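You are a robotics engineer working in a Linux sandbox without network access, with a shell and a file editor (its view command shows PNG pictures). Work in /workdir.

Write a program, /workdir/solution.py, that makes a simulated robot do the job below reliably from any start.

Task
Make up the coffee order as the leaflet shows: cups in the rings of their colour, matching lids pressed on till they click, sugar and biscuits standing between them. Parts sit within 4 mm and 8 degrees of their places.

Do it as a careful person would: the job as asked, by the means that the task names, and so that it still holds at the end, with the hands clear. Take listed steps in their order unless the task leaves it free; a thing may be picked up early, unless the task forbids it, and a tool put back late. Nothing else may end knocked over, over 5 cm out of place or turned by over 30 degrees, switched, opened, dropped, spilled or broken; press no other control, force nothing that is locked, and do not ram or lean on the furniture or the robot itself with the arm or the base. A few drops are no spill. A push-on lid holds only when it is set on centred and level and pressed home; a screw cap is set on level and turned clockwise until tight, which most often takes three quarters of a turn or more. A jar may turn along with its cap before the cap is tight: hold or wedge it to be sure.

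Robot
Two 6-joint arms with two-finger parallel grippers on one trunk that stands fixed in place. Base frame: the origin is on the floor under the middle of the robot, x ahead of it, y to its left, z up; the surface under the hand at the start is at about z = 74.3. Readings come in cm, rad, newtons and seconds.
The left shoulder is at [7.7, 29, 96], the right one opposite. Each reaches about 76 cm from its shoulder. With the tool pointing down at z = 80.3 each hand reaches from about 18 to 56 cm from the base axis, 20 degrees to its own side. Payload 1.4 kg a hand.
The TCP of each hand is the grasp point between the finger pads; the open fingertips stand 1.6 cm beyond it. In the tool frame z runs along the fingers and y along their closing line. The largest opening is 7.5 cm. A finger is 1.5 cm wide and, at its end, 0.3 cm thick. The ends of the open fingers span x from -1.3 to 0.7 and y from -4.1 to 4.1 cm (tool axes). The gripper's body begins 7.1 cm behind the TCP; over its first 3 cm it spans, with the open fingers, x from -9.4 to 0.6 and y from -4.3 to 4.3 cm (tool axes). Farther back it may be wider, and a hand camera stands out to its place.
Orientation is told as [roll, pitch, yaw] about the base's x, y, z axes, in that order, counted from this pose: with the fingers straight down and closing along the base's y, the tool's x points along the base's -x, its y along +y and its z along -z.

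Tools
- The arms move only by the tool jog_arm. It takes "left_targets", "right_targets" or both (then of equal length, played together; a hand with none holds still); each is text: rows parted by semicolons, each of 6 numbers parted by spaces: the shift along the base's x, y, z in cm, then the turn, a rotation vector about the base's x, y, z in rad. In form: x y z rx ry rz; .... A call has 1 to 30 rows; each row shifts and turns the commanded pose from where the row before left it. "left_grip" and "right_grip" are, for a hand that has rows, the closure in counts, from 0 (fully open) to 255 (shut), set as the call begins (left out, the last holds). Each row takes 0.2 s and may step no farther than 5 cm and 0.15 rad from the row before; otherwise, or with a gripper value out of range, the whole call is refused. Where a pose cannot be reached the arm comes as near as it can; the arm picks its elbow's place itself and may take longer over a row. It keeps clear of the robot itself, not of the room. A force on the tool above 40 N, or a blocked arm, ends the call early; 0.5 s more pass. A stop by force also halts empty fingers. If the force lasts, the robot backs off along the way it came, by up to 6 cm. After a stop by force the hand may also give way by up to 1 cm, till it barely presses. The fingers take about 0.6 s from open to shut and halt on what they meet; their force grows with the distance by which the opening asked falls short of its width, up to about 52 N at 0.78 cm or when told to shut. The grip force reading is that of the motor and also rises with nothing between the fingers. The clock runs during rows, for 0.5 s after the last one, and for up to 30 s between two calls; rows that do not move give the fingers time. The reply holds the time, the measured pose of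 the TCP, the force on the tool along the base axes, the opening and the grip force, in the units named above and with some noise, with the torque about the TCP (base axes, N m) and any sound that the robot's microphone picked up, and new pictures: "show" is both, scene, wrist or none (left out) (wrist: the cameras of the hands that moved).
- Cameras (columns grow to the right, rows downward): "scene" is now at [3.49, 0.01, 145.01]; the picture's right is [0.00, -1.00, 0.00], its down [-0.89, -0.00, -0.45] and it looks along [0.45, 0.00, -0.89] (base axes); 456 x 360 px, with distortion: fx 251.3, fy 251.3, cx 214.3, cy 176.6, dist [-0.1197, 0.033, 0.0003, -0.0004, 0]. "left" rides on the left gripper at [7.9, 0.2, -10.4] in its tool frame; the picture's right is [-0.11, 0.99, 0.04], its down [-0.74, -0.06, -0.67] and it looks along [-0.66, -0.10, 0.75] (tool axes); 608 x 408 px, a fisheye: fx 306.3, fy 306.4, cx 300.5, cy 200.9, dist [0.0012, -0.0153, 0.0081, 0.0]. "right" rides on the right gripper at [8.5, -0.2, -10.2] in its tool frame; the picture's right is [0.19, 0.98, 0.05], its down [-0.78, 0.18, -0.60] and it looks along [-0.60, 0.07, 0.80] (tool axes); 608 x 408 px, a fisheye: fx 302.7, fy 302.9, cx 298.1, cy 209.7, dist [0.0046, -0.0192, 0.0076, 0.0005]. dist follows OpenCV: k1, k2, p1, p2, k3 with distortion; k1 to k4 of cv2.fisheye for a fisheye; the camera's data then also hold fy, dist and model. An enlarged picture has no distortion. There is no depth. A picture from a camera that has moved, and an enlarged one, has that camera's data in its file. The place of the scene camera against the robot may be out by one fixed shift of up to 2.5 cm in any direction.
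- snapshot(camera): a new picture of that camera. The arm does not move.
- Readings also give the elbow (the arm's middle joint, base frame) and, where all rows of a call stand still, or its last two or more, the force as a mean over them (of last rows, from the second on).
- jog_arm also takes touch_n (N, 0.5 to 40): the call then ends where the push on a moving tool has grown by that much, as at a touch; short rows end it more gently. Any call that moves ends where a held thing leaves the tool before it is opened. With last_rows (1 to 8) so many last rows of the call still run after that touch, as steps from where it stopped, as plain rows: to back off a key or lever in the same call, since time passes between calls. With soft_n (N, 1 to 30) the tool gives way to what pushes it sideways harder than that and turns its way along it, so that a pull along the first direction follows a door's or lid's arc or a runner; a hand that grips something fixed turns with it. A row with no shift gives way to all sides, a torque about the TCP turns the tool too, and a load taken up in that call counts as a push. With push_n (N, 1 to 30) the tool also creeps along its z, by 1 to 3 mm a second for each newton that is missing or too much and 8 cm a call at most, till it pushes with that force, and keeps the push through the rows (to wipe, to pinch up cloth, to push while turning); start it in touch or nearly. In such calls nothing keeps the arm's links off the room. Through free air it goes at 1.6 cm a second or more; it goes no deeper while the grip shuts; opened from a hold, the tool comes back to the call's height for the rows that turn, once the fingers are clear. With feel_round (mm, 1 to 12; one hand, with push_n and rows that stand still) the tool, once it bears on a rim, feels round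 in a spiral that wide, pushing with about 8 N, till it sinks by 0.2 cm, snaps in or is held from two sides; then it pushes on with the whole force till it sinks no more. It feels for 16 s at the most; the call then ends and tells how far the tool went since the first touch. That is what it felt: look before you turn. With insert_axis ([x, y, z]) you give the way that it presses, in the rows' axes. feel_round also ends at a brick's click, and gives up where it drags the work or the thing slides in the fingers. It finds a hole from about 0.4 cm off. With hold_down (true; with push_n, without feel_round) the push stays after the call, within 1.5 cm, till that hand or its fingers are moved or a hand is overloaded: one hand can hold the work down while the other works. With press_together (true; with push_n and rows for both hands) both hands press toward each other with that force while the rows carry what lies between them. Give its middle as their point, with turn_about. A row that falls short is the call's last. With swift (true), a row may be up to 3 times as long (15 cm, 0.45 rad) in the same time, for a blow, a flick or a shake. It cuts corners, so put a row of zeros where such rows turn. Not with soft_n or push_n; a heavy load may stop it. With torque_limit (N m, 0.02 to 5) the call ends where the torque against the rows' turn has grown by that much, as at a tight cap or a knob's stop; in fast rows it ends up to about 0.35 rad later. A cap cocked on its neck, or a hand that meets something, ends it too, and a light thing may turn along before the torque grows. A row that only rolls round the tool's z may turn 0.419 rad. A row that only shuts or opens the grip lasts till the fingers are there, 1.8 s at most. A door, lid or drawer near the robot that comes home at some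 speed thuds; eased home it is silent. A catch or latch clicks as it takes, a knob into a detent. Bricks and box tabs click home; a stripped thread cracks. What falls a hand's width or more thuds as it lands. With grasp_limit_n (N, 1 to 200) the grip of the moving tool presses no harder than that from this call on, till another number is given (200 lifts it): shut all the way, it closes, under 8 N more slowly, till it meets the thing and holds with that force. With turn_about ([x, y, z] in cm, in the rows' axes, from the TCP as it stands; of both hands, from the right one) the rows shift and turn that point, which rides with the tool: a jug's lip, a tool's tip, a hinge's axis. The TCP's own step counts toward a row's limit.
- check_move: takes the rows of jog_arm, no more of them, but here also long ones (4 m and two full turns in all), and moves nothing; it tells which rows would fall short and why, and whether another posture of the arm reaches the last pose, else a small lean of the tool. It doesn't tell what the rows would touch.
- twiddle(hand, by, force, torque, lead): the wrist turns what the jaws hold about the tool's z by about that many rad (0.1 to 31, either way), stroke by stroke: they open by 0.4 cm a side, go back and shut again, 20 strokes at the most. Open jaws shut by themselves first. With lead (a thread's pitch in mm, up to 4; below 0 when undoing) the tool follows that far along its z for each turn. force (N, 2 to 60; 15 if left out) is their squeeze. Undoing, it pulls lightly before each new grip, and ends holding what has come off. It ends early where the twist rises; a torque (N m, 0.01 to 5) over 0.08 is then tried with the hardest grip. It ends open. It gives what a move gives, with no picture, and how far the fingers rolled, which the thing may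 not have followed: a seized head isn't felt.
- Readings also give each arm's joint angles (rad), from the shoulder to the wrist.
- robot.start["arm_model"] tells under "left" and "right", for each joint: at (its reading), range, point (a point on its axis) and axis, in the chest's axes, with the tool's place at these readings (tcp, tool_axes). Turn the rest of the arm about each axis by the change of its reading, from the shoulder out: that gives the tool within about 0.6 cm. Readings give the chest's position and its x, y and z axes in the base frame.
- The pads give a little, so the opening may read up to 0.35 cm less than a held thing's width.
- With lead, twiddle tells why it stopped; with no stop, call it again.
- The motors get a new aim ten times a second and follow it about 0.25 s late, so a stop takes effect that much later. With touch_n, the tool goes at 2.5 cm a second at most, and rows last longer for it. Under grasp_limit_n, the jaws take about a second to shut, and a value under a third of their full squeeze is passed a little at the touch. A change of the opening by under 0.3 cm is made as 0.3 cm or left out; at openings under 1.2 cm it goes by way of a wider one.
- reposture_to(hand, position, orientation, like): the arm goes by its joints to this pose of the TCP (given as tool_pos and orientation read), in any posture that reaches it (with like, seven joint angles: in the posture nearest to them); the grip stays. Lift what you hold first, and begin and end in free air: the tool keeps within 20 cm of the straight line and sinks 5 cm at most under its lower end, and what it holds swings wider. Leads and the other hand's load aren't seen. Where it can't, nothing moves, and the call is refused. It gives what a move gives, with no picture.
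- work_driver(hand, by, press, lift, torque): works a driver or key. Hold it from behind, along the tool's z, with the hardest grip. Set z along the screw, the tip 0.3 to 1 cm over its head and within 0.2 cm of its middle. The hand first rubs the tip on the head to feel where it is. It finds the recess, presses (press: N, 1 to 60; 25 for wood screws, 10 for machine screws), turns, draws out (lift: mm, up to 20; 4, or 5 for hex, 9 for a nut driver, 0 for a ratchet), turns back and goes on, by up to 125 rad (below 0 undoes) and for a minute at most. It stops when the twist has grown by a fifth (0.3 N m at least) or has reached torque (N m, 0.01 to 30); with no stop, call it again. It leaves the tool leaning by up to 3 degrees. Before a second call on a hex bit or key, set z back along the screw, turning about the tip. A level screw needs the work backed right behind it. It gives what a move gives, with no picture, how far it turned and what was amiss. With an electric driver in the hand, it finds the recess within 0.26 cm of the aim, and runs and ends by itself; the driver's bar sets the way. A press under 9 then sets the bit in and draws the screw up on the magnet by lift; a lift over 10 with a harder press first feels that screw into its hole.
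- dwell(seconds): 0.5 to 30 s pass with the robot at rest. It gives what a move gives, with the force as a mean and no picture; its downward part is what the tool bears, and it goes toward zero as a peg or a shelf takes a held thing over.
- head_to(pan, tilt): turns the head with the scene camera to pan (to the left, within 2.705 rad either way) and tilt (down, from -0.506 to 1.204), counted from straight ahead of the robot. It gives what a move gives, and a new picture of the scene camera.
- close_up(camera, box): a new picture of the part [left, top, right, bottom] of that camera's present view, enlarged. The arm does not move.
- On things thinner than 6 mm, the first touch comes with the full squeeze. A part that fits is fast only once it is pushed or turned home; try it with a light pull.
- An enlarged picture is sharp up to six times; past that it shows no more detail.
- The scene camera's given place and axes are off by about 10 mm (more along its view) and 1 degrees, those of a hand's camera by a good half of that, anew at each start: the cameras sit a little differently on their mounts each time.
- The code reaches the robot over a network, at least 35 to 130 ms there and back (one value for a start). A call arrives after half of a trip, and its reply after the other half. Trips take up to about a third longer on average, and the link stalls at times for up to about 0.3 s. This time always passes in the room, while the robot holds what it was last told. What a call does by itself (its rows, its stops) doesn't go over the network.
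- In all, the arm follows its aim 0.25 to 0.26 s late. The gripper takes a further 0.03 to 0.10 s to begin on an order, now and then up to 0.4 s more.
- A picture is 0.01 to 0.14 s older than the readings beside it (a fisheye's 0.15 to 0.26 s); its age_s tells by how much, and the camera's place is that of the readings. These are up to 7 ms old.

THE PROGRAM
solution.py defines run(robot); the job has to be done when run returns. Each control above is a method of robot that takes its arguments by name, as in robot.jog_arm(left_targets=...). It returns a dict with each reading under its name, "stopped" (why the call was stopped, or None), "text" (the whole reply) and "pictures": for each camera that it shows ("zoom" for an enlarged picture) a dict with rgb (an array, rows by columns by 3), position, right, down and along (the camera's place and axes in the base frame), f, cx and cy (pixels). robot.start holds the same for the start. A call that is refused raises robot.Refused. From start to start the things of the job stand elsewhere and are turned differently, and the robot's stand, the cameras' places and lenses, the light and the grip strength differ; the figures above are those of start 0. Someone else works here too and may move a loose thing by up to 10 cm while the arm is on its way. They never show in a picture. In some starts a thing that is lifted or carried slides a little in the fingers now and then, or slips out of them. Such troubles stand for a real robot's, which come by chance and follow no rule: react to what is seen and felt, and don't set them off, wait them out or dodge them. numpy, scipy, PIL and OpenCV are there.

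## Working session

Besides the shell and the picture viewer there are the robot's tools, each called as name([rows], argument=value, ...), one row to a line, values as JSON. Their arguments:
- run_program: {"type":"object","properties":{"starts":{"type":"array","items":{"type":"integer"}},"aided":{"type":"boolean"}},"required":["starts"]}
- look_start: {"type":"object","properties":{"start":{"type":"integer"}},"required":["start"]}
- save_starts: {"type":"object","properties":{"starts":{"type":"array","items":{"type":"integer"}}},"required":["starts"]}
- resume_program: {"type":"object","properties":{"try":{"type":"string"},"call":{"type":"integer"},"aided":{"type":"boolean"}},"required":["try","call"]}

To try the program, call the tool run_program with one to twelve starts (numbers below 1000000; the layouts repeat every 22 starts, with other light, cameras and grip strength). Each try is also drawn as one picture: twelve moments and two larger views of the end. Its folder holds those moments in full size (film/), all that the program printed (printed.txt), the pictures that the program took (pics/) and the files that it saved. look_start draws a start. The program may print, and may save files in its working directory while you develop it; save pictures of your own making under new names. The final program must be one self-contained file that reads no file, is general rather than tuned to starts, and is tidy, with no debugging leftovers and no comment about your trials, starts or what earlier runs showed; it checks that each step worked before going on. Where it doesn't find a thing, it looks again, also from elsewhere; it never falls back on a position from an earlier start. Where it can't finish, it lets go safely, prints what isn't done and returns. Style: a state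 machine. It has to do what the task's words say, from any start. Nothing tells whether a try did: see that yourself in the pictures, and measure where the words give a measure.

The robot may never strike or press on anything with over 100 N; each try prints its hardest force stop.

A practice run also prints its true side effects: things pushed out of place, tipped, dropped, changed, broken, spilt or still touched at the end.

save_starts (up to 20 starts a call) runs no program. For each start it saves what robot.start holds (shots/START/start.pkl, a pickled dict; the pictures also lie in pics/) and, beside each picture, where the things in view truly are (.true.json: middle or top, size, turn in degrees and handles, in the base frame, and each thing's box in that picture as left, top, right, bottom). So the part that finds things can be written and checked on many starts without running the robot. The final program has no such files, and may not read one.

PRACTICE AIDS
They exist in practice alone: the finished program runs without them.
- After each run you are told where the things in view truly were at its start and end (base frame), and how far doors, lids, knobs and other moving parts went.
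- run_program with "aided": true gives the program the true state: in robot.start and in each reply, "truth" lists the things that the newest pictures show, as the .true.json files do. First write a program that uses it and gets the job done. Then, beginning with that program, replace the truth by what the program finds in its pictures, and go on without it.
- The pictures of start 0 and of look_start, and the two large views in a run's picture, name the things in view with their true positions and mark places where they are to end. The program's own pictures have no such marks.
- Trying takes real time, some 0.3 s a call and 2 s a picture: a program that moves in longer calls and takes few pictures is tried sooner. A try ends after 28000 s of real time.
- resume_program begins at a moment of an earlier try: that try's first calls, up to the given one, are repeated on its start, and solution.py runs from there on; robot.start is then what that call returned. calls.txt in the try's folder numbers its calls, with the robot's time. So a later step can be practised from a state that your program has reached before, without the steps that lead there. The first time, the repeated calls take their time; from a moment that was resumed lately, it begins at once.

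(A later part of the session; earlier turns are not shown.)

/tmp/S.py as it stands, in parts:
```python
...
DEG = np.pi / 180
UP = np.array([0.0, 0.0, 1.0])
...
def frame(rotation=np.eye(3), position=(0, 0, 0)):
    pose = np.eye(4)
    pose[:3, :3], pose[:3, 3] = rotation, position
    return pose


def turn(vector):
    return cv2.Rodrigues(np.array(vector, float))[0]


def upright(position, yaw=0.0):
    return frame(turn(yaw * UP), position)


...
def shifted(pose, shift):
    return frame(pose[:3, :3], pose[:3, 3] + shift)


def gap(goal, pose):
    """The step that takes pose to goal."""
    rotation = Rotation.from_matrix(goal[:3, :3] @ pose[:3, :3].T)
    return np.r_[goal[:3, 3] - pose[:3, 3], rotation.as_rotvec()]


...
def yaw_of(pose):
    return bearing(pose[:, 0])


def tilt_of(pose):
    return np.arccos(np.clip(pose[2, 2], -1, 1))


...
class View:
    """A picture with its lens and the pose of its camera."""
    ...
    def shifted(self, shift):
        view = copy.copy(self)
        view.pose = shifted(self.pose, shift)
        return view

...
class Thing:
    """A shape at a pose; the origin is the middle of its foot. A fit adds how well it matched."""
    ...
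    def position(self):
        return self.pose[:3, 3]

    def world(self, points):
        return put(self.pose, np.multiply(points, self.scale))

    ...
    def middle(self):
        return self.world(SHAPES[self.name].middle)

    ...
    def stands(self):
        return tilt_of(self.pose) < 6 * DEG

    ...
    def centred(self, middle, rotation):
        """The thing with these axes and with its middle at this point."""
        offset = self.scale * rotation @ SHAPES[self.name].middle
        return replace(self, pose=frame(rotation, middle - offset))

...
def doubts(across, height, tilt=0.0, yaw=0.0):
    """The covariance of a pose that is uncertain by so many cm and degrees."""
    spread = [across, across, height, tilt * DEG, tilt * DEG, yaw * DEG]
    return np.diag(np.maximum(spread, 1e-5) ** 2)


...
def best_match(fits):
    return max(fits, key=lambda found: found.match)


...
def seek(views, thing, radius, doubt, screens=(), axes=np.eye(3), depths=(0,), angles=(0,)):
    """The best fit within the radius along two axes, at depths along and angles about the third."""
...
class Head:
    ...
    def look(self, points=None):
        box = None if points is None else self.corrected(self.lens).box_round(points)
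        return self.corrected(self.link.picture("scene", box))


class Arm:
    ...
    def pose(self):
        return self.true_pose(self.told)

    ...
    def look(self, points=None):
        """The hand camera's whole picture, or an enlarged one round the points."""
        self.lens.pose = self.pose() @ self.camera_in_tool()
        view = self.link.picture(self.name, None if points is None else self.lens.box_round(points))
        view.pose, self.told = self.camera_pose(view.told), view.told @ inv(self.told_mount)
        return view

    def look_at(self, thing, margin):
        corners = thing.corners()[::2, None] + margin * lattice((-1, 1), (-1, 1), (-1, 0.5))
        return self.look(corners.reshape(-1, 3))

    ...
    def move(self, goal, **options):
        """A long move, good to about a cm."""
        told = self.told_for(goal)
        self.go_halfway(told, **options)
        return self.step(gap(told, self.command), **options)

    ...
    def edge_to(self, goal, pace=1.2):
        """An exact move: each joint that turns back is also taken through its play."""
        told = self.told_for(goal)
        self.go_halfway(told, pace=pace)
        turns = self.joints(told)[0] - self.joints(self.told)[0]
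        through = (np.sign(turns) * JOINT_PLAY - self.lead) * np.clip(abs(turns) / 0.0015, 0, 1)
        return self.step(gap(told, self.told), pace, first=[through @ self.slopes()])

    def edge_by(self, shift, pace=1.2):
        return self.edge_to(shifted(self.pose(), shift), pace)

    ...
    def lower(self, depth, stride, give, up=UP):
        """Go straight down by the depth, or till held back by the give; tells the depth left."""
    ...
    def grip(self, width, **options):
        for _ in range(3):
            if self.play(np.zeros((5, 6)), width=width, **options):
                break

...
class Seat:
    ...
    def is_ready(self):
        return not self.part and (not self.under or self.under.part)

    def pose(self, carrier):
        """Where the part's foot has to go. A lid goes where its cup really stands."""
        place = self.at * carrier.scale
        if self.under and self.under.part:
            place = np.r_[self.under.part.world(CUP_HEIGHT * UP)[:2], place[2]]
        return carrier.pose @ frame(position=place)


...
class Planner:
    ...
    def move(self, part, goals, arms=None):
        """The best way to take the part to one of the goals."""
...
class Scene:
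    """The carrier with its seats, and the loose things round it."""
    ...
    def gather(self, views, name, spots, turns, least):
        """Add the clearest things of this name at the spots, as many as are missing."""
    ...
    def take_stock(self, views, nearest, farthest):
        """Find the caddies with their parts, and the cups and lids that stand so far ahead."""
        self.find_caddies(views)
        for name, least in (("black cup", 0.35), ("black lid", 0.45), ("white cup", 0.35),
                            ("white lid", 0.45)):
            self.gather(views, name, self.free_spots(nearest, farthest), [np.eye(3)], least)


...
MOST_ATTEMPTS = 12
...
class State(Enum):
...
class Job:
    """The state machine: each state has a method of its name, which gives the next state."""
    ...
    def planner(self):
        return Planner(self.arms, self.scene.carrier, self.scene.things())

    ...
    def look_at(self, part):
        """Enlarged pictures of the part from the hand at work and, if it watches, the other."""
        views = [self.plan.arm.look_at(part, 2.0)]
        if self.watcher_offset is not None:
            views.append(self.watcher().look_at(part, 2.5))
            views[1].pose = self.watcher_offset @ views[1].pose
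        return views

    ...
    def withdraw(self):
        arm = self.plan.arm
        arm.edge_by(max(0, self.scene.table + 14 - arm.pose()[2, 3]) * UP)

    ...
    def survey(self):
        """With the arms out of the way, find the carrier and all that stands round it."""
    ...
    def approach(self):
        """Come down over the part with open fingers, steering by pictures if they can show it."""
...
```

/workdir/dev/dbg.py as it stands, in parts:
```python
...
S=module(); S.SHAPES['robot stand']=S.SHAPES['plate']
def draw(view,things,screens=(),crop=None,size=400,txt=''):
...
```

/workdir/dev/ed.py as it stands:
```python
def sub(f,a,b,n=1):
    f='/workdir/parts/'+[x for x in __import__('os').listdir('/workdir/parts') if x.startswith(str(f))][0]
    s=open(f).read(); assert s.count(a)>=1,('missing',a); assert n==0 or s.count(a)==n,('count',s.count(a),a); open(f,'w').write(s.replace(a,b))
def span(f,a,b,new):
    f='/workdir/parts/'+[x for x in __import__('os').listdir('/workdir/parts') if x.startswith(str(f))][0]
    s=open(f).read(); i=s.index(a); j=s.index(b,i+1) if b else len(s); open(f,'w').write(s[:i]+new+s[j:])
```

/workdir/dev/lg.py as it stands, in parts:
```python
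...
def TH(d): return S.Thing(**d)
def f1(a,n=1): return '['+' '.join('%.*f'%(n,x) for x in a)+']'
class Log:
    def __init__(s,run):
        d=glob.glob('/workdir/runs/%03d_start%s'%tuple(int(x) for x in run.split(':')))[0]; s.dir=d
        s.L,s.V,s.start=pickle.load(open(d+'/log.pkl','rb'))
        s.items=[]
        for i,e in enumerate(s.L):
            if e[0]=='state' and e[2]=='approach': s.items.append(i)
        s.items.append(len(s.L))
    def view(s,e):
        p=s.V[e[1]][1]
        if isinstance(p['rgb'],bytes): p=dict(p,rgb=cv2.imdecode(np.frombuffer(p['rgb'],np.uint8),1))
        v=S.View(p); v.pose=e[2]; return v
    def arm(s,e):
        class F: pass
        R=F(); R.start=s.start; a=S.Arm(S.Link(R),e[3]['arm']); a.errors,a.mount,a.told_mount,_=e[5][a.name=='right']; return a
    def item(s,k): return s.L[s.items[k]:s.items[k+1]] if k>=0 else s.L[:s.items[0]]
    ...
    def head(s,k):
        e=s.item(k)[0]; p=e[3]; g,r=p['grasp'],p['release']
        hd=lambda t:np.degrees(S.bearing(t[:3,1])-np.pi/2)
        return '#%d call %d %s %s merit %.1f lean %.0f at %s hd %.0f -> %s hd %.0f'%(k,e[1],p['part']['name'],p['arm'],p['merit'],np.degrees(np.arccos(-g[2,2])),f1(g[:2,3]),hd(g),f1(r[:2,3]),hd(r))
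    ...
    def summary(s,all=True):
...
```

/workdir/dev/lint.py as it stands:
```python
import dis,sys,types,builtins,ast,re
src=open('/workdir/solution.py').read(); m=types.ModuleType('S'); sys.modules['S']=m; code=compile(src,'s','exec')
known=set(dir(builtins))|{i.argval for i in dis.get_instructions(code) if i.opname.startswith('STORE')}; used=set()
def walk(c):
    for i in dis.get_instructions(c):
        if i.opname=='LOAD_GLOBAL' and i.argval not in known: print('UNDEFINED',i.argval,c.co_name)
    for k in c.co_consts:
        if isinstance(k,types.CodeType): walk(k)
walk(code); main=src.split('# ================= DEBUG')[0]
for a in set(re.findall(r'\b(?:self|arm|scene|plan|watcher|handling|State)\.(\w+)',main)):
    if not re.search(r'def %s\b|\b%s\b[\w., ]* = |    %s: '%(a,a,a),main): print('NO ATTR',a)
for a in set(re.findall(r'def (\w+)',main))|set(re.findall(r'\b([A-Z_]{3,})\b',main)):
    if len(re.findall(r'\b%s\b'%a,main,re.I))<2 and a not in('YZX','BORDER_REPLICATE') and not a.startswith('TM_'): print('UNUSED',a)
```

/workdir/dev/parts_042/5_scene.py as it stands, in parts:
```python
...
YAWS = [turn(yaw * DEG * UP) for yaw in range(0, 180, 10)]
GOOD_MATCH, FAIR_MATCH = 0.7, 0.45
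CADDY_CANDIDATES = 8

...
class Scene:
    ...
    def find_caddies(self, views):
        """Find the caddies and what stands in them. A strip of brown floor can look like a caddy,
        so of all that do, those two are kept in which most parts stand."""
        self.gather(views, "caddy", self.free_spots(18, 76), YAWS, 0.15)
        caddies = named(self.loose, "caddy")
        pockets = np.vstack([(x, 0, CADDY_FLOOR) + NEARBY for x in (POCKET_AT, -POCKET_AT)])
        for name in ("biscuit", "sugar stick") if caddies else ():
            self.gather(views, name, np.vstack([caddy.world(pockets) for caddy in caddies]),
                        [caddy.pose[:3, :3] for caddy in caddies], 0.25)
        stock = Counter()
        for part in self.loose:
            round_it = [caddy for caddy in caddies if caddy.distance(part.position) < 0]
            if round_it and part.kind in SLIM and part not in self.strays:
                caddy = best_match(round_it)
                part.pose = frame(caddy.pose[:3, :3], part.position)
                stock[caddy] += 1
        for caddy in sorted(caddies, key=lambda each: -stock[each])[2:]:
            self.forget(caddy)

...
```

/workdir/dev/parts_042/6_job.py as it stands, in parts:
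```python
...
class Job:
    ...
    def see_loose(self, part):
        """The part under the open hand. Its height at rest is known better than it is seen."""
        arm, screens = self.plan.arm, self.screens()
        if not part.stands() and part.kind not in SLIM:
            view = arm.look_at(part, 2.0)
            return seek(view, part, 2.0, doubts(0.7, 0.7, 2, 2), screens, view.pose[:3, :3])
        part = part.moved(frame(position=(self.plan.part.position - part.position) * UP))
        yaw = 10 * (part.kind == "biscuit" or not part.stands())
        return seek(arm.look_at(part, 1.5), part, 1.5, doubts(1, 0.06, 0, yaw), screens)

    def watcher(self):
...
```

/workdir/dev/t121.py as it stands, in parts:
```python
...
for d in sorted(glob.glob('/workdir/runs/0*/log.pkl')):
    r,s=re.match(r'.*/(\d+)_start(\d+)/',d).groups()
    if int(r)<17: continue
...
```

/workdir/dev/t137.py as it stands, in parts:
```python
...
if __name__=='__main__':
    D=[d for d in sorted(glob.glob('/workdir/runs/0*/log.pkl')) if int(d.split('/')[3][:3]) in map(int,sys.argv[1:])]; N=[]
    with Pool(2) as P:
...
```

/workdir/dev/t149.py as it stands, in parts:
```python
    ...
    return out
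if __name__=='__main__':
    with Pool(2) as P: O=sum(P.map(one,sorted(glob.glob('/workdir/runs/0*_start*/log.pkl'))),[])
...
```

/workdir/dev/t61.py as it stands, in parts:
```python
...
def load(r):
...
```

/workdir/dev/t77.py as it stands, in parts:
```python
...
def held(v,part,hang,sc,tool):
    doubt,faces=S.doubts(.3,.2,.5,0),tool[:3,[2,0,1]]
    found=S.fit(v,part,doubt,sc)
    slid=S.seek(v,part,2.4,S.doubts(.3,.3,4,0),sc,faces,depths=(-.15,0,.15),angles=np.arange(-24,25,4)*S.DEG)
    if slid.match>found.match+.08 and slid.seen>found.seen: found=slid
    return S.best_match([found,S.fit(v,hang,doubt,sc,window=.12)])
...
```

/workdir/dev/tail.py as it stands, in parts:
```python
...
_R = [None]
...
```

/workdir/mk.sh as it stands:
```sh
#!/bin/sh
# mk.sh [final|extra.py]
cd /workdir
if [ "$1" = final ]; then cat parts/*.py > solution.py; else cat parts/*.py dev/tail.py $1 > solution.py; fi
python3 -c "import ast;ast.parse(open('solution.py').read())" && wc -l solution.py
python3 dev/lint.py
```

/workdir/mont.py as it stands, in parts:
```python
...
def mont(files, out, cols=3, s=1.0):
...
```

View /workdir/v/a.png

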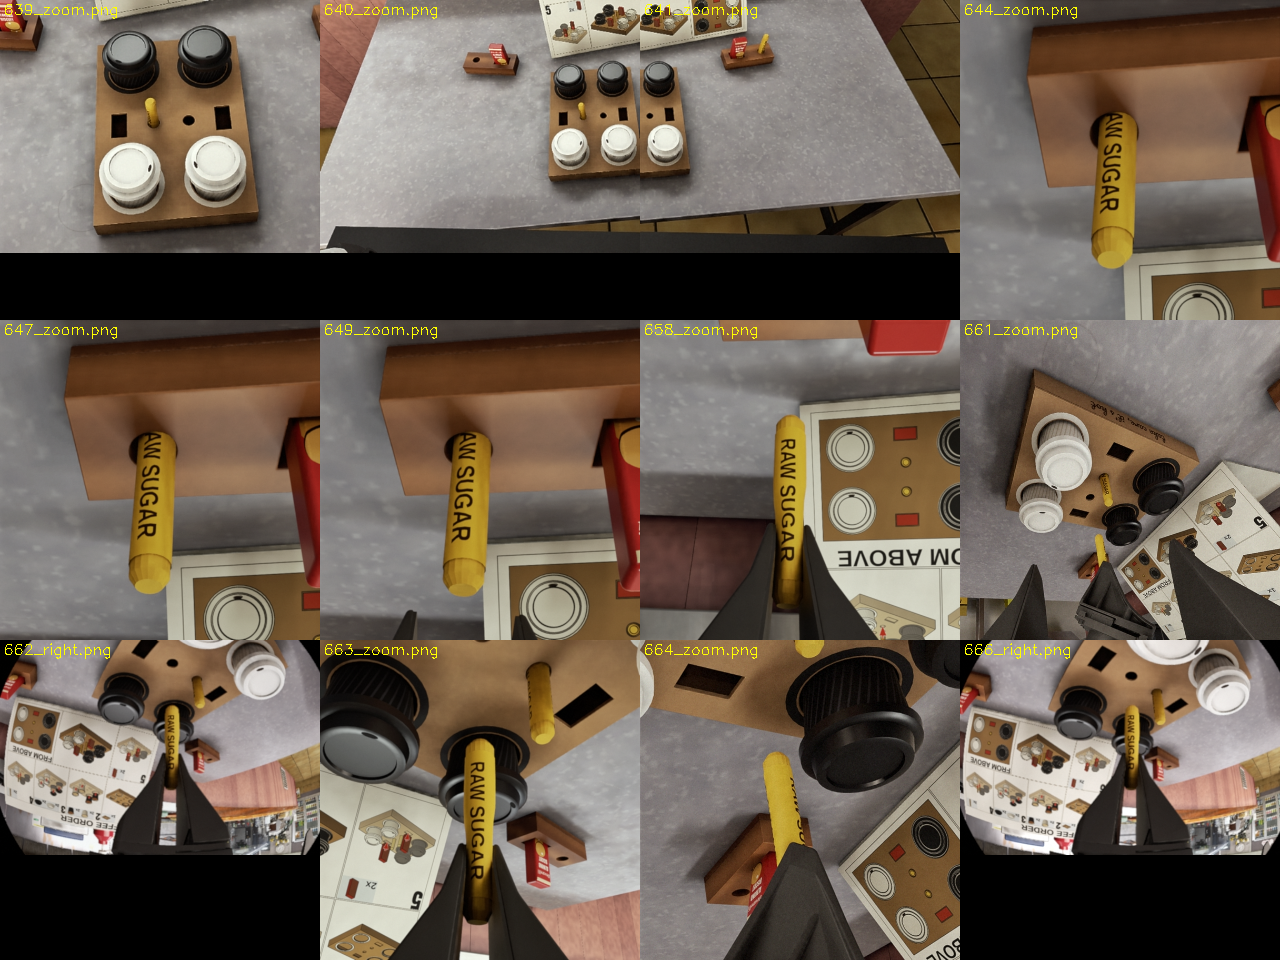

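```bash
cd /workdir/dev; export OMP_NUM_THREADS=1; cat > t150.py <<'E'
from lg import *
import json
def V(n,d='/workdir/runs/042_start541/pics/'):
    f=glob.glob(d+'%03d_*.png'%n)[0]; p=json.load(open(f[:-3]+'json')); p['rgb']=cv2.imread(f)[...,::-1].copy(); return S.View(p)
if __name__=='__main__':
    sc=1.025; ims=[]; D=S.DEG
    for n in (641,729,813):
        v=V(n); cad=S.Thing('caddy',S.upright((60.2,-19.8,73.85),102*D),sc)
        c=S.seek(v,cad,3,S.doubts(1,.05 if n<800 else 1,0 if n<800 else 3,8),angles=np.arange(-9,10,3)*D)
        b=S.Thing('biscuit',S.frame(c.pose[:3,:3],c.world((3,0,.6))),sc)
        up=S.seek(v,b,1.5,S.doubts(1,.06,0,10),[c])
        fs=[S.seek(v,S.replace(b,pose=b.pose@S.frame(S.turn([0,a*D,0]))),1.5,S.doubts(1,.2,3,5),[c]) for a in range(-16,17,4)]
        f=max(fs,key=S.worth); rel=S.inv(c.pose)@f.pose
        print(n,'caddy',f1(c.position,2),'%.1f m%.2f'%(S.yaw_of(c.pose)/D,c.match),'upright m%.2f'%up.match,'lean m%.2f'%f.match,f1(rel[:3,3],2),f1(S.gap(rel,np.eye(4))[3:]/D))
        ims.append(draw(v,[c,f],[],crop=1.3,size=400,txt=str(n)))
    mont(ims,'/workdir/v/a.png',3)
E
python3 t150.py
```

```text
641 caddy [61.20 -19.52 73.85] 101.1 m0.85 upright m1.00 lean m1.00 [2.84 0.04 0.63] [0.8 0.2 -0.8]
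729 caddy [60.99 -20.93 73.85] 98.4 m0.90 upright m0.59 lean m0.89 [3.41 1.01 0.64] [-4.2 -5.0 1.1]
813 caddy [59.72 -21.59 73.75] 99.6 m0.98 upright m0.44 lean m0.97 [2.71 -0.18 0.70] [-13.4 0.2 -0.4]
```

View /workdir/v/a.png

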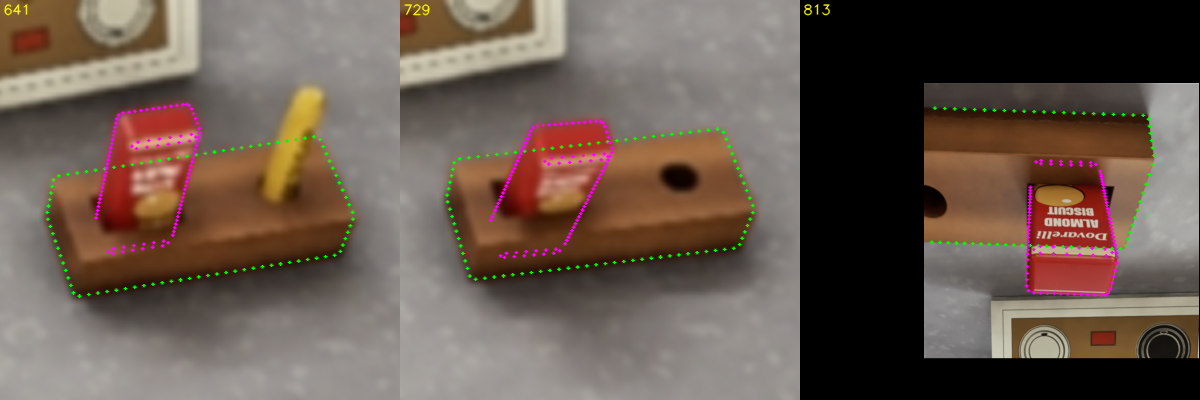

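```bash
cd /workdir/dev; export OMP_NUM_THREADS=1; python3 - <<'E'
from ed import *
sub(5,'''GOOD_MATCH, FAIR_MATCH = 0.7, 0.45
''','''# A biscuit whose caddy is jolted may come to rest against a long side of its pocket.
POCKET_LEANS = [turn((lean * DEG, 0, 0)) for lean in (13, -13)]
GOOD_MATCH, FAIR_MATCH = 0.7, 0.45
''')
sub(5,'''        for name in ("biscuit", "sugar stick") if caddies else ():
            self.gather(views, name, np.vstack([caddy.world(pockets) for caddy in caddies]),
                        [caddy.pose[:3, :3] for caddy in caddies], 0.25)
''','''        sought = (("biscuit", [np.eye(3)]), ("sugar stick", [np.eye(3)]), ("biscuit", POCKET_LEANS))
        for name, leans in sought if caddies else ():
            self.gather(views, name, np.vstack([caddy.world(pockets) for caddy in caddies]),
                        [caddy.pose[:3, :3] @ lean for caddy in caddies for lean in leans], 0.25)
''')
sub(6,'''        return seek(arm.look_at(part, 1.5), part, 1.5, doubts(1, 0.06, 0, yaw), screens)
''','''        view, doubt = arm.look_at(part, 1.5), doubts(1, 0.06, 0, yaw)
        fits = [seek(view, part, 1.5, doubt, screens)]
        if part.kind == "biscuit" and part.stands() and fits[0].match < GOOD_MATCH:
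            fits += [seek(view, replace(part, pose=part.pose @ frame(lean)), 1.5, doubt, screens)
                     for lean in POCKET_LEANS]
        return best_match(fits)
''')
E
cat > t151.py <<'E'
from t150 import *
D=S.DEG
for ns in ((639,640,641),(727,728,729),(785,786,787)):
    v=V(ns[0]); c=S.seek(v,S.Thing('carrier',S.upright((42.5,5.5,73.85),-174*D),1.025),2,S.doubts(1,0,0,5))
    sc=S.Scene(c); sc.take_stock([V(n) for n in ns[1:]],18,63)
    print(ns,'%.2f'%c.match,[(t.name,f1(t.position),'%.2f'%t.match) for t in sc.loose])
E
python3 t151.py
cat > t152.py <<'E'
# how often an upright biscuit matches under GOOD_MATCH in approach, and what the leaning outlines would score
from lg import *
from multiprocessing import Pool
def one(d):
    r,s=re.match(r'.*/(\d+)_start(\d+)/',d).groups(); g=Log(r+':'+s); out=[]; st=None
    for e in g.L:
        if e[0]=='state': st=e[2]
        if st=='approach' and e[0]=='seek' and e[3]['name']=='biscuit' and TH(e[3]).stands():
            p=TH(e[3]); v=g.view(e); sc=[TH(t) for t in e[4]]
            out.append((e[5]['match'],max(S.seek(v,S.replace(p,pose=p.pose@S.frame(l)),1.5,e[6],sc).match for l in S.POCKET_LEANS),r,s,e[1]))
    return out
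if __name__=='__main__':
    D=[d for d in sorted(glob.glob('/workdir/runs/0*/log.pkl')) if int(d.split('/')[3][:3]) in map(int,sys.argv[1:])]
    with Pool(2) as P: O=sum(P.map(one,D),[])
    A=np.array([o[:2] for o in O]); print(len(D),len(A),np.quantile(A,[0,.02,.1,.5,.9,1],axis=0).T); print([o for o in O if o[0]<.7])
E
python3 t152.py 33 34 35; ls x*.py
```

```text
(639, 640, 641) 0.31 [('caddy', '[58.6 32.3 73.9]', '0.85'), ('caddy', '[61.2 -19.5 73.9]', '0.84'), ('biscuit', '[60.7 -16.7 74.5]', '1.00'), ('biscuit', '[58.6 29.4 74.5]', '0.89'), ('sugar stick', '[61.9 -22.9 74.5]', '1.00')]
(727, 728, 729) 0.28 [('caddy', '[61.0 -20.9 73.9]', '0.88'), ('caddy', '[58.6 32.3 73.9]', '0.87'), ('biscuit', '[58.6 29.4 74.5]', '0.89'), ('biscuit', '[59.0 -18.2 74.5]', '0.59')]
(785, 786, 787) 0.26 [('caddy', '[58.5 32.3 73.9]', '0.95'), ('caddy', '[61.0 -20.9 73.9]', '0.89'), ('biscuit', '[59.0 -18.2 74.5]', '0.55')]
36 213 [[0.84 0.88 0.94 0.96 0.97 0.99]
 [0.47 0.51 0.58 0.69 0.78 0.83]]
[]
x1.py
x2.py
x3.py
x4.py
x5.py
x6.py
x7.py
x8.py
x9.py
```

```bash
cd /workdir/dev; export OMP_NUM_THREADS=1; python3 - <<'E'
from ed import *
sub(5,'''                part.pose = frame(caddy.pose[:3, :3], part.position)
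''','''                part.pose = part.centred(part.middle(), caddy.pose[:3, :3]).pose
''')
sub(6,'''            fits += [seek(view, replace(part, pose=part.pose @ frame(lean)), 1.5, doubt, screens)
                     for lean in POCKET_LEANS]
''','''            leaned = [part.centred(part.middle(), part.pose[:3, :3] @ by) for by in POCKET_LEANS]
            fits += [seek(view, each, 1.5, doubt, screens) for each in leaned]
''')
E
cat > x10.py <<'E'
# ---- practice only: first lean the biscuits in their caddies, then do only the biscuits
def _lean(j, part, sign):
    plan = j.planner().move(part, [part.pose])
    if plan.merit <= 0: return
    j.plan, j.held = plan, None; j.visits.clear(); a = plan.arm
    if j.approach() is State.GRASP:
        a.lower(gap(a.pose(), plan.grasp)[2], stride=1.0, give=0.9)
        a.grip(0, grasp_limit_n=8); a.edge_by(0.25 * UP)
        b = (plan.grasp @ j.held.pose); b = shifted(b, 1.2 * UP)
        a.edge_to(b @ frame(turn((sign * 14 * DEG, 0, 0))) @ inv(b) @ a.pose(), pace=0.3)
        a.edge_by(-0.1 * UP); a.grip(plan.grip.opening); a.edge_by(5 * UP)
    j.withdraw(); j.survey()
_ch = Job.choose; _done = []
def _choose(j):
    if not _done:
        _done.append(1); rng = np.random.default_rng(int(1e4 * j.scene.table))
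        for side in (1, -1):
            for p in [t for t in j.scene.loose if t.kind == "biscuit" and t.position[1] * side > 0]: _lean(j, p, rng.choice([1, -1]))
        print("leans", [(t["centre"], t.get("tilt")) for t in _R[0].truth if "biscuit" in t["name"]], end=" ")
        j.head.look(); print([t.get("tilt") for t in _R[0].truth if "biscuit" in t["name"]])
        j.visits.clear()
    return _ch(j)
Job.choose = _choose
Job.open_seats = lambda j: [s for s in j.scene.seats if s.kind == "biscuit" and s.is_ready() and j.attempts[s.name] < MOST_ATTEMPTS]
E
cd ..; ./mk.sh dev/x10.py; awk 'length>100' parts/*.py
```

```text
2356 solution.py
NO ATTR mean
UNUSED MORPH_CLOSE
UNUSED INTER_LINEAR
UNUSED MORPH_OPEN
UNUSED ZYZ
```

run_program(starts=[541,542,548,546,551,547], aided=true)

```text
start 541: the program ran to its end; ended at 343 s after 214 calls; force stops 0; side effects: none; picture: runs/043_start541/film.png
truly, at the start (base frame, cm): cup carrier middle [41.5, 5.4, 75.4], turned -173.0 degrees; black piccolo cup middle [29.6, 24.2, 77.1], turned -79.0 degrees; black piccolo cup middle [46.2, 22.5, 77.1], turned -79.0 degrees; white piccolo cup middle [41.2, -8.8, 77.1], turned -73.0 degrees; white piccolo cup middle [52.6, -8.7, 77.1], turned -93.0 degrees; wrapped biscuit middle [56.6, 28.1, 78.2], turned 88.0 degrees; sugar stick middle [56.8, 34.3, 78.4]; wrapped biscuit middle [59.6, -16.8, 78.2], turned 102.0 degrees; sugar stick middle [60.8, -22.8, 78.3]; black piccolo lid middle [30.5, 34.0, 74.7], turned -46.0 degrees; black piccolo lid middle [41.0, 34.5, 74.7], turned -40.0 degrees; white piccolo lid middle [41.4, -32.1, 74.7], turned 10.0 degrees; white piccolo lid middle [51.5, -33.2, 74.7], turned 144.0 degrees; sugar caddy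 middle [56.7, 31.0, 75.2], turned -92.0 degrees
truly, at the end (base frame, cm): cup carrier middle [41.5, 5.4, 75.4], turned -173.0 degrees; black piccolo cup middle [29.6, 24.2, 77.1], turned -79.0 degrees; black piccolo cup middle [46.2, 22.5, 77.1], turned -79.0 degrees; white piccolo cup middle [41.2, -8.8, 77.1], turned -73.0 degrees; white piccolo cup middle [52.6, -8.7, 77.1], turned -93.0 degrees; wrapped biscuit middle [40.8, 11.8, 78.0], turned 6.0 degrees; sugar stick middle [56.4, 34.2, 78.4]; wrapped biscuit middle [42.3, -0.8, 78.0], turned -173.0 degrees; sugar stick middle [60.7, -22.8, 78.3]; black piccolo lid middle [30.5, 34.0, 74.7], turned -46.0 degrees; black piccolo lid middle [41.0, 34.5, 74.7], turned -40.0 degrees; white piccolo lid middle [41.4, -32.1, 74.7], turned 10.0 degrees; white piccolo lid middle [51.5, -33.2, 74.7], turned 144.0 degrees
leans [([56.6, 27.8, 78.3], 15), ([58.9, -16.9, 78.3], 15)] [15, 15]
Not done: white cup, black cup, white cup, black cup, white lid, black lid, white lid, black lid, sugar stick, sugar stick
calls 214 views 89 real 510 cpu 49

start 542: the program ran to its end; ended at 682 s after 404 calls; force stops 0; side effects: none; picture: runs/043_start542/film.png
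truly, at the start (base frame, cm): cup carrier middle [45.2, 10.0, 76.3], turned -165.0 degrees; black piccolo cup middle [31.8, 27.2, 77.9], turned 35.0 degrees; black piccolo cup middle [43.6, 25.9, 77.9], turned -68.0 degrees; white piccolo cup middle [39.3, -14.6, 77.9], turned -61.0 degrees; white piccolo cup middle [54.5, -4.4, 77.9], turned -70.0 degrees; wrapped biscuit middle [55.3, 32.4, 79.1], turned 107.0 degrees; sugar stick middle [53.5, 38.3, 79.2]; wrapped biscuit middle [70.0, -13.4, 79.1], turned 95.0 degrees; black piccolo lid middle [28.0, 36.5, 75.5], turned -2.0 degrees; black piccolo lid middle [40.8, 40.2, 75.5], turned -11.0 degrees; white piccolo lid middle [37.1, -27.7, 75.5], turned -12.0 degrees; white piccolo lid middle [52.1, -15.2, 75.5], turned 77.0 degrees; sugar caddy middle [54.5, 35.2, 76.1], turned -73.0 degrees
truly, at the end (base frame, cm): cup carrier middle [44.9, 10.3, 76.3], turned -164.0 degrees; black piccolo cup middle [31.8, 27.2, 77.9], turned 35.0 degrees; black piccolo cup middle [43.6, 25.9, 77.9], turned -68.0 degrees; white piccolo cup middle [39.3, -14.6, 77.9], turned -61.0 degrees; white piccolo cup middle [54.5, -4.4, 77.9], turned -70.0 degrees; wrapped biscuit middle [46.8, 4.1, 78.8], turned -165.0 degrees; sugar stick middle [53.4, 38.3, 79.2]; wrapped biscuit middle [43.2, 16.4, 78.8], turned -166.0 degrees; sugar stick middle [71.1, -19.2, 79.2]; black piccolo lid middle [28.0, 36.5, 75.5], turned -2.0 degrees; black piccolo lid middle [40.8, 40.2, 75.5], turned -11.0 degrees; white piccolo lid middle [37.1, -27.7, 75.5], turned -12.0 degrees; white piccolo lid middle [52.1, -15.2, 75.5], turned 77.0 degrees; sugar caddy middle [54.6, 35.2, 76.1], turned -73.0 degrees
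leans [([56.1, 32.6, 79.1], 15), ([70.9, -12.9, 79.1], 0)] [15, 0]
Not done: white cup, black cup, white cup, black cup, white lid, black lid, white lid, black lid, sugar stick, sugar stick
calls 404 views 164 real 1019 cpu 122

start 548: the program ran to its end; ended at 346 s after 222 calls; force stops 0; side effects: none; picture: runs/043_start548/film.png
truly, at the start (base frame, cm): cup carrier middle [41.5, 3.2, 75.0], turned 78.0 degrees; black piccolo cup middle [37.5, 24.8, 76.5], turned -136.0 degrees; black piccolo cup middle [46.9, 22.0, 76.5], turned -79.0 degrees; white piccolo cup middle [37.4, -18.8, 76.5], turned -101.0 degrees; white piccolo cup middle [50.5, -17.2, 76.5], turned 75.0 degrees; wrapped biscuit middle [58.2, 29.1, 77.6], turned 65.0 degrees; sugar stick middle [60.6, 34.4, 77.7]; wrapped biscuit middle [71.3, -17.9, 77.6], turned -102.0 degrees; sugar stick middle [70.0, -23.5, 77.7]; black piccolo lid middle [34.5, 39.1, 74.3], turned -62.0 degrees; black piccolo lid middle [46.7, 35.3, 74.3], turned 32.0 degrees; white piccolo lid middle [35.8, -29.7, 74.3], turned 25.0 degrees; white piccolo lid middle [48.1, -32.6, 74.3], turned 38.0 degrees; sugar caddy middle [59.3, 31.6, 74.8], turned -115.0 degrees
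truly, at the end (base frame, cm): cup carrier middle [41.6, 3.3, 75.0], turned 78.0 degrees; black piccolo cup middle [37.5, 24.8, 76.5], turned -136.0 degrees; black piccolo cup middle [46.9, 22.0, 76.5], turned -79.0 degrees; white piccolo cup middle [37.4, -18.8, 76.5], turned -101.0 degrees; white piccolo cup middle [50.5, -17.2, 76.5], turned 75.0 degrees; wrapped biscuit middle [47.4, 2.2, 77.4], turned 80.0 degrees; sugar stick middle [59.1, 34.8, 77.7]; wrapped biscuit middle [35.7, 4.6, 77.4], turned -101.0 degrees; sugar stick middle [69.9, -23.5, 77.7]; black piccolo lid middle [34.5, 39.1, 74.3], turned -62.0 degrees; black piccolo lid middle [46.7, 35.3, 74.3], turned 32.0 degrees; white piccolo lid middle [35.8, -29.7, 74.3], turned 25.0 degrees; white piccolo lid middle [48.1, -32.6, 74.3], turned 38.0 degrees
leans [([57.1, 29.2, 77.6], 15), ([70.9, -17.9, 77.6], 0)] [15, 0]
Not done: white cup, black cup, white cup, black cup, white lid, black lid, white lid, black lid, sugar stick, sugar stick
calls 222 views 94 real 525 cpu 49

start 546: the program ran to its end; ended at 362 s after 216 calls; force stops 0; side effects: none; picture: runs/043_start546/film.png
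truly, at the start (base frame, cm): cup carrier middle [33.0, 3.0, 76.0], turned 79.0 degrees; black piccolo cup middle [32.7, 22.4, 77.5], turned -85.0 degrees; black piccolo cup middle [52.5, 11.3, 77.5], turned -80.0 degrees; white piccolo cup middle [24.6, -16.8, 77.5], turned -107.0 degrees; white piccolo cup middle [33.8, -18.5, 77.5], turned -103.0 degrees; wrapped biscuit middle [43.7, 19.4, 78.6], turned 77.0 degrees; sugar stick middle [45.0, 25.1, 78.7]; wrapped biscuit middle [54.7, -24.5, 78.6], turned 95.0 degrees; sugar stick middle [55.2, -30.3, 78.7]; black piccolo lid middle [34.5, 37.3, 75.3], turned -87.0 degrees; black piccolo lid middle [50.3, 37.6, 75.3], turned -63.0 degrees; white piccolo lid middle [27.3, -32.3, 75.3], turned -8.0 degrees; white piccolo lid middle [39.0, -30.9, 75.3], turned -65.0 degrees; sugar caddy middle [55.0, -27.2, 75.8], turned -85.0 degrees; sugar caddy middle [44.3, 22.0, 75.8], turned -103.0 degrees; leaflet middle [69.0, 1.4, 88.6], turned -91.0 degrees
truly, at the end (base frame, cm): cup carrier middle [33.0, 3.0, 76.0], turned 79.0 degrees; black piccolo cup middle [32.7, 22.4, 77.5], turned -85.0 degrees; black piccolo cup middle [52.5, 11.3, 77.5], turned -80.0 degrees; white piccolo cup middle [24.6, -16.8, 77.5], turned -107.0 degrees; white piccolo cup middle [33.8, -18.5, 77.5], turned -103.0 degrees; wrapped biscuit middle [38.9, 1.9, 78.4], turned 83.0 degrees; sugar stick middle [45.0, 25.0, 78.7]; wrapped biscuit middle [27.1, 4.2, 78.4], turned -102.0 degrees; sugar stick middle [55.2, -30.4, 78.7]; black piccolo lid middle [34.5, 37.3, 75.3], turned -87.0 degrees; black piccolo lid middle [50.3, 37.6, 75.3], turned -63.0 degrees; white piccolo lid middle [27.3, -32.3, 75.3], turned -8.0 degrees; white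 piccolo lid middle [39.0, -30.9, 75.3], turned -65.0 degrees; sugar caddy middle [44.3, 22.0, 75.8], turned -103.0 degrees
leans [([44.3, 19.3, 78.6], 15), ([55.4, -24.6, 78.6], 15)] [15, 15]
Not done: white cup, black cup, white cup, black cup, white lid, black lid, white lid, black lid, sugar stick, sugar stick
calls 216 views 87 real 528 cpu 47

start 551: the program ran to its end; ended at 390 s after 231 calls; force stops 0; side effects: none; picture: runs/043_start551/film.png
truly, at the start (base frame, cm): cup carrier middle [46.8, 9.0, 74.6], turned -96.0 degrees; black piccolo cup middle [32.0, 23.4, 76.1], turned -79.0 degrees; black piccolo cup middle [46.7, 28.8, 76.1], turned -94.0 degrees; white piccolo cup middle [32.3, -15.5, 76.1], turned -87.0 degrees; white piccolo cup middle [39.5, -18.3, 76.1], turned -111.0 degrees; wrapped biscuit middle [60.5, 31.5, 77.1], turned 132.0 degrees; sugar stick middle [56.6, 35.7, 77.2]; wrapped biscuit middle [61.7, -10.7, 77.1], turned 96.0 degrees; sugar stick middle [62.3, -16.3, 77.2]; black piccolo lid middle [32.7, 36.3, 73.9], turned -48.0 degrees; black piccolo lid middle [46.5, 38.6, 73.9], turned -71.0 degrees; white piccolo lid middle [40.4, -27.8, 73.9], turned -25.0 degrees; white piccolo lid middle [50.1, -28.4, 73.9], turned 67.0 degrees; sugar caddy middle [58.7, 33.4, 74.4], turned -48.0 degrees; sugar caddy middle [62.0, -13.3, 74.4], turned -84.0 degrees
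truly, at the end (base frame, cm): cup carrier middle [46.9, 9.0, 74.6], turned -96.0 degrees; black piccolo cup middle [32.0, 23.4, 76.1], turned -79.0 degrees; black piccolo cup middle [46.7, 28.8, 76.1], turned -94.0 degrees; white piccolo cup middle [32.3, -15.5, 76.1], turned -87.0 degrees; white piccolo cup middle [39.5, -18.3, 76.1], turned -111.0 degrees; wrapped biscuit middle [52.8, 8.4, 76.9], turned 85.0 degrees; sugar stick middle [54.9, 35.9, 77.2]; wrapped biscuit middle [41.0, 9.6, 76.9], turned 84.0 degrees; sugar stick middle [62.9, -16.3, 77.2]; black piccolo lid middle [32.7, 36.3, 73.9], turned -48.0 degrees; black piccolo lid middle [46.5, 38.6, 73.9], turned -71.0 degrees; white piccolo lid middle [40.4, -27.8, 73.9], turned -25.0 degrees; white piccolo lid middle [50.1, -28.4, 73.9], turned 67.0 degrees
leans [([59.6, 31.6, 77.1], 15), ([63.0, -10.9, 77.2], 10)] [15, 10]
Not done: white cup, black cup, white cup, black cup, white lid, black lid, white lid, black lid, sugar stick, sugar stick
calls 231 views 97 real 586 cpu 55

start 547: the program ran to its end; ended at 350 s after 232 calls; force stops 0; side effects: none; picture: runs/043_start547/film.png
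truly, at the start (base frame, cm): cup carrier middle [42.6, 8.4, 75.5], turned 97.0 degrees; black piccolo cup middle [31.5, 32.6, 77.0], turned -56.0 degrees; black piccolo cup middle [42.3, 30.8, 77.0], turned -151.0 degrees; white piccolo cup middle [29.0, -12.0, 77.0], turned -130.0 degrees; white piccolo cup middle [48.4, -10.1, 77.0], turned -76.0 degrees; wrapped biscuit middle [57.9, 37.1, 78.0], turned 75.0 degrees; sugar stick middle [59.4, 42.5, 78.1]; wrapped biscuit middle [55.9, -17.9, 78.0], turned 112.0 degrees; sugar stick middle [57.9, -23.2, 78.1]; black piccolo lid middle [28.7, 42.2, 74.8], turned -121.0 degrees; black piccolo lid middle [46.8, 40.4, 74.8], turned -71.0 degrees; white piccolo lid middle [32.8, -27.6, 74.8], turned -14.0 degrees; white piccolo lid middle [48.7, -24.0, 74.8], turned 77.0 degrees; sugar caddy middle [58.6, 39.7, 75.3], turned -105.0 degrees; sugar caddy middle [56.8, -20.4, 75.3], turned -68.0 degrees; leaflet middle [70.6, 9.2, 87.1], turned -86.0 degrees
truly, at the end (base frame, cm): cup carrier middle [42.6, 8.4, 75.5], turned 97.0 degrees; black piccolo cup middle [31.5, 32.6, 77.0], turned -56.0 degrees; black piccolo cup middle [42.3, 30.8, 77.0], turned -151.0 degrees; white piccolo cup middle [29.0, -12.0, 77.0], turned -130.0 degrees; white piccolo cup middle [48.4, -10.1, 77.0], turned -76.0 degrees; wrapped biscuit middle [48.4, 9.2, 77.8], turned 98.0 degrees; sugar stick middle [59.3, 42.5, 78.1]; wrapped biscuit middle [36.9, 7.8, 77.8], turned 98.0 degrees; sugar stick middle [58.0, -23.2, 78.1]; black piccolo lid middle [28.7, 42.2, 74.8], turned -121.0 degrees; black piccolo lid middle [46.8, 40.4, 74.8], turned -71.0 degrees; white piccolo lid middle [32.8, -27.6, 74.8], turned -14.0 degrees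; white piccolo lid middle [48.7, -24.0, 74.8], turned 77.0 degrees
leans [([58.3, 36.7, 78.0], 15), ([55.5, -18.0, 78.0], 15)] [15, 15]
Not done: white cup, black cup, white cup, black cup, white lid, black lid, white lid, black lid, sugar stick, sugar stick
calls 232 views 102 real 530 cpu 51
```

```bash
cd /workdir/dev; export OMP_NUM_THREADS=1; python3 - <<'E'
from lg import *
for s in (541,542,546,547,548,551):
    print('==',s); g=Log('43:%d'%s); g.summary()
    last={}
    for k in range(len(g.items)-1):
        st=None
        for e in g.item(k):
            if e[0]=='state': st=e[2]
            if e[0]=='seek' and st=='approach': f=TH(e[5]); print('   #%d see m%.2f t%.0f'%(k,f.match,S.tilt_of(f.pose)/S.DEG),end='')
            if e[0]=='call':
                for t in e[4].get('truth',[]):
                    if t['name']=='sugar stick':
                        sd=t['centre'][1]>0; p=np.array(t['centre'])
                        if sd in last and S.norm(p-last[sd])>.35: print('\n   stick moved',f1(p-last[sd]),'item',k,st,e[1])
                        last[sd]=p
    print()
E
```

```text
== 541
#0 c41 biscuit l m2.0 t0 l20>20 a  
#1 c65 biscuit r m1.6 t0 l30>30 a  
#2 c90 biscuit l m1.6 t0 l20>20 aB  
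#3 c104 biscuit r m1.5 t0 l30>30 agcmAIRC  
#4 c158 biscuit l m1.5 t0 l30>30 agcmAIRC  
   #0 see m0.96 t0   #0 see m0.97 t0   #0 see m0.99 t0   #1 see m0.96 t0   #1 see m0.99 t0   #1 see m0.97 t0   #2 see m0.55 t0   #2 see m0.81 t13   #2 see m0.40 t13   #2 see m0.60 t13   #2 see m0.73 t13   #3 see m0.37 t0   #3 see m0.30 t13   #3 see m0.93 t13   #3 see m0.84 t13   #3 see m0.85 t13   #4 see m0.45 t0   #4 see m0.81 t13   #4 see m0.44 t13   #4 see m0.84 t13   #4 see m0.82 t13
== 542
#0 c43 biscuit l m1.9 t0 l20>20 a  
#1 c66 biscuit r m0.6 t0 l54>54 a  
#2 c91 biscuit l m1.5 t0 l20>20 aB  
#3 c105 biscuit l m1.4 t0 l34>34 agcmAIRCt   <m0.81 t16 [43 15 79] T[43 16 79]16>
#4 c170 biscuit l m1.6 t16 l24>18 agcmAIRt   <m0.90 t0 [30 -15 79] T[30 -14 78]0>
#5 c216 biscuit l m1.2 t0 l20>20 agcmAAIRC  
#6 c281 biscuit r m0.4 t0 l54>54 agcmAIRt   <m0.88 t0 [30 -20 79] T[30 -20 78]0>
#7 c327 biscuit l m1.5 t0 l30>30 agcmAAAIRC  
   #0 see m0.94 t0   #0 see m0.92 t0   #0 see m0.95 t0   #1 see m0.97 t0   #1 see m0.97 t0   #1 see m0.97 t0
   stick moved [0.6 0.3 0.0] item 1 approach 82
   #2 see m0.43 t0   #2 see m0.75 t13   #2 see m0.34 t13   #2 see m0.81 t13   #2 see m0.82 t13   #3 see m0.47 t0   #3 see m0.80 t13   #3 see m0.27 t13   #3 see m0.82 t13   #3 see m0.83 t13   #4 see m0.77 t16   #4 see m0.77 t16   #4 see m0.77 t16   #5 see m0.94 t0   #5 see m0.96 t0   #5 see m0.95 t0   #6 see m0.99 t0   #6 see m0.99 t0   #6 see m0.99 t0   #7 see m0.94 t0   #7 see m0.96 t0   #7 see m0.99 t0
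== 546
#0 c45 biscuit l m2.0 t0 l20>20 a  
#1 c68 biscuit r m2.0 t0 l20>20 a  
#2 c93 biscuit l m1.7 t0 l20>20 agcmAIRC  
#3 c146 biscuit r m1.4 t0 l15>15 aB  
#4 c156 biscuit r m0.9 t0 l20>20 agcmAIRC  
   #0 see m0.94 t0   #0 see m0.96 t0   #0 see m0.96 t0   #1 see m0.92 t0   #1 see m0.95 t0   #1 see m0.96 t0   #2 see m0.61 t0   #2 see m0.80 t13   #2 see m0.38 t13   #2 see m0.82 t13   #2 see m0.84 t13   #3 see m0.49 t0   #3 see m0.81 t13   #3 see m0.35 t13   #4 see m0.44 t0   #4 see m0.78 t13   #4 see m0.38 t13   #4 see m0.87 t13   #4 see m0.86 t13
== 547
#0 c42 biscuit l m1.8 t0 l20>20 a  
#1 c66 biscuit r m1.9 t0 l20>20 a  
#2 c90 biscuit l m1.7 t0 l25>25 aB  
#3 c104 biscuit r m1.6 t0 l20>20 agcmAAAIRC  
#4 c178 biscuit l m1.1 t0 l38>38 agcmAIRC  
   #0 see m0.94 t0   #0 see m0.93 t0   #0 see m0.95 t0   #1 see m0.95 t0   #1 see m0.95 t0   #1 see m0.95 t0   #2 see m0.57 t0   #2 see m0.78 t13   #2 see m0.60 t13   #2 see m0.83 t13   #2 see m0.83 t13   #3 see m0.52 t0   #3 see m0.37 t13   #3 see m0.95 t13   #3 see m0.99 t13   #3 see m0.99 t13   #4 see m0.57 t0   #4 see m0.85 t13   #4 see m0.59 t13   #4 see m0.83 t13   #4 see m0.82 t13
== 548
#0 c40 biscuit l m1.8 t0 l20>20 a  
#1 c63 biscuit r m0.6 t0 l54>54 a  
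#2 c87 biscuit l m1.8 t0 l20>20 aB  
#3 c99 biscuit l m1.4 t0 l34>34 agcmAAIRC  
#4 c163 biscuit r m0.7 t0 l50>50 agcmAIRC  
   #0 see m0.94 t0   #0 see m0.96 t0   #0 see m0.96 t0
   stick moved [-1.3 0.4 0.0] item 0 approach 55
   #1 see m0.97 t0   #1 see m0.97 t0   #1 see m0.97 t0   #2 see m0.60 t0   #2 see m0.81 t13   #2 see m0.51 t13   #2 see m0.67 t13   #3 see m0.61 t0   #3 see m0.82 t13   #3 see m0.64 t13   #3 see m0.83 t13   #3 see m0.82 t13   #4 see m0.95 t0   #4 see m0.97 t0   #4 see m0.97 t0
== 551
#0 c42 biscuit l m1.6 t0 l25>25 a  
#1 c66 biscuit r m1.3 t0 l38>38 a  
#2 c91 biscuit l m1.7 t0 l25>25 aB  
#3 c103 biscuit l m1.3 t0 l38>38 agcmAAIRC  
#4 c166 biscuit r m1.2 t0 l38>38 aB  
#5 c176 biscuit r m0.9 t0 l46>46 agccmAIRC  
   #0 see m0.95 t0   #0 see m0.95 t0   #0 see m0.95 t0
   stick moved [-0.9 -0.3 0.0] item 0 approach 58

   stick moved [-0.6 0.4 0.0] item 0 survey 63
   #1 see m0.94 t0   #1 see m0.99 t0   #1 see m0.99 t0
   stick moved [0.6 -0.2 0.0] item 1 approach 82
   #2 see m0.58 t0   #2 see m0.80 t13   #2 see m0.53 t13   #2 see m0.74 t13   #3 see m0.66 t0   #3 see m0.90 t13   #3 see m0.67 t13   #3 see m0.85 t13   #3 see m0.85 t13   #4 see m0.68 t0   #4 see m0.96 t13   #4 see m0.51 t13   #5 see m0.64 t0   #5 see m0.91 t13   #5 see m0.62 t13   #5 see m0.58 t13   #5 see m0.72 t13
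```

```bash
cd /workdir/dev; python3 - <<'E'
from ed import *
sub(5,'for lean in (13, -13)]','for lean in (15, -15)]')
E
cd /workdir; ./mk.sh final; awk 'length>100' solution.py; grep -n -i "truth\|pickle\|open(\|debug\|start [0-9]\|trial\|earlier\|practice" solution.py; md5sum solution.py; rm -rf dev/parts_044; cp -r parts dev/parts_044; cp solution.py dev/final_044.py; diff dev/final_042.py solution.py
```

```text
2255 solution.py
NO ATTR mean
UNUSED INTER_LINEAR
UNUSED ZYZ
UNUSED MORPH_OPEN
UNUSED MORPH_CLOSE
270613235933cb7f787c486af88c113d  solution.py
1435a1436,1437
> # A biscuit whose caddy is jolted may come to rest against a long side of its pocket.
> POCKET_LEANS = [turn((lean * DEG, 0, 0)) for lean in (15, -15)]
1573c1575,1576
<         for name in ("biscuit", "sugar stick") if caddies else ():
---
>         sought = (("biscuit", [np.eye(3)]), ("sugar stick", [np.eye(3)]), ("biscuit", POCKET_LEANS))
>         for name, leans in sought if caddies else ():
1575c1578
<                         [caddy.pose[:3, :3] for caddy in caddies], 0.25)
---
>                         [caddy.pose[:3, :3] @ lean for caddy in caddies for lean in leans], 0.25)
1581c1584
<                 part.pose = frame(caddy.pose[:3, :3], part.position)
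---
>                 part.pose = part.centred(part.middle(), caddy.pose[:3, :3]).pose
1799c1802,1807
<         return seek(arm.look_at(part, 1.5), part, 1.5, doubts(1, 0.06, 0, yaw), screens)
---
>         view, doubt = arm.look_at(part, 1.5), doubts(1, 0.06, 0, yaw)
>         fits = [seek(view, part, 1.5, doubt, screens)]
>         if part.kind == "biscuit" and part.stands() and fits[0].match < GOOD_MATCH:
>             leaned = [part.centred(part.middle(), part.pose[:3, :3] @ by) for by in POCKET_LEANS]
>             fits += [seek(view, each, 1.5, doubt, screens) for each in leaned]
>         return best_match(fits)
```

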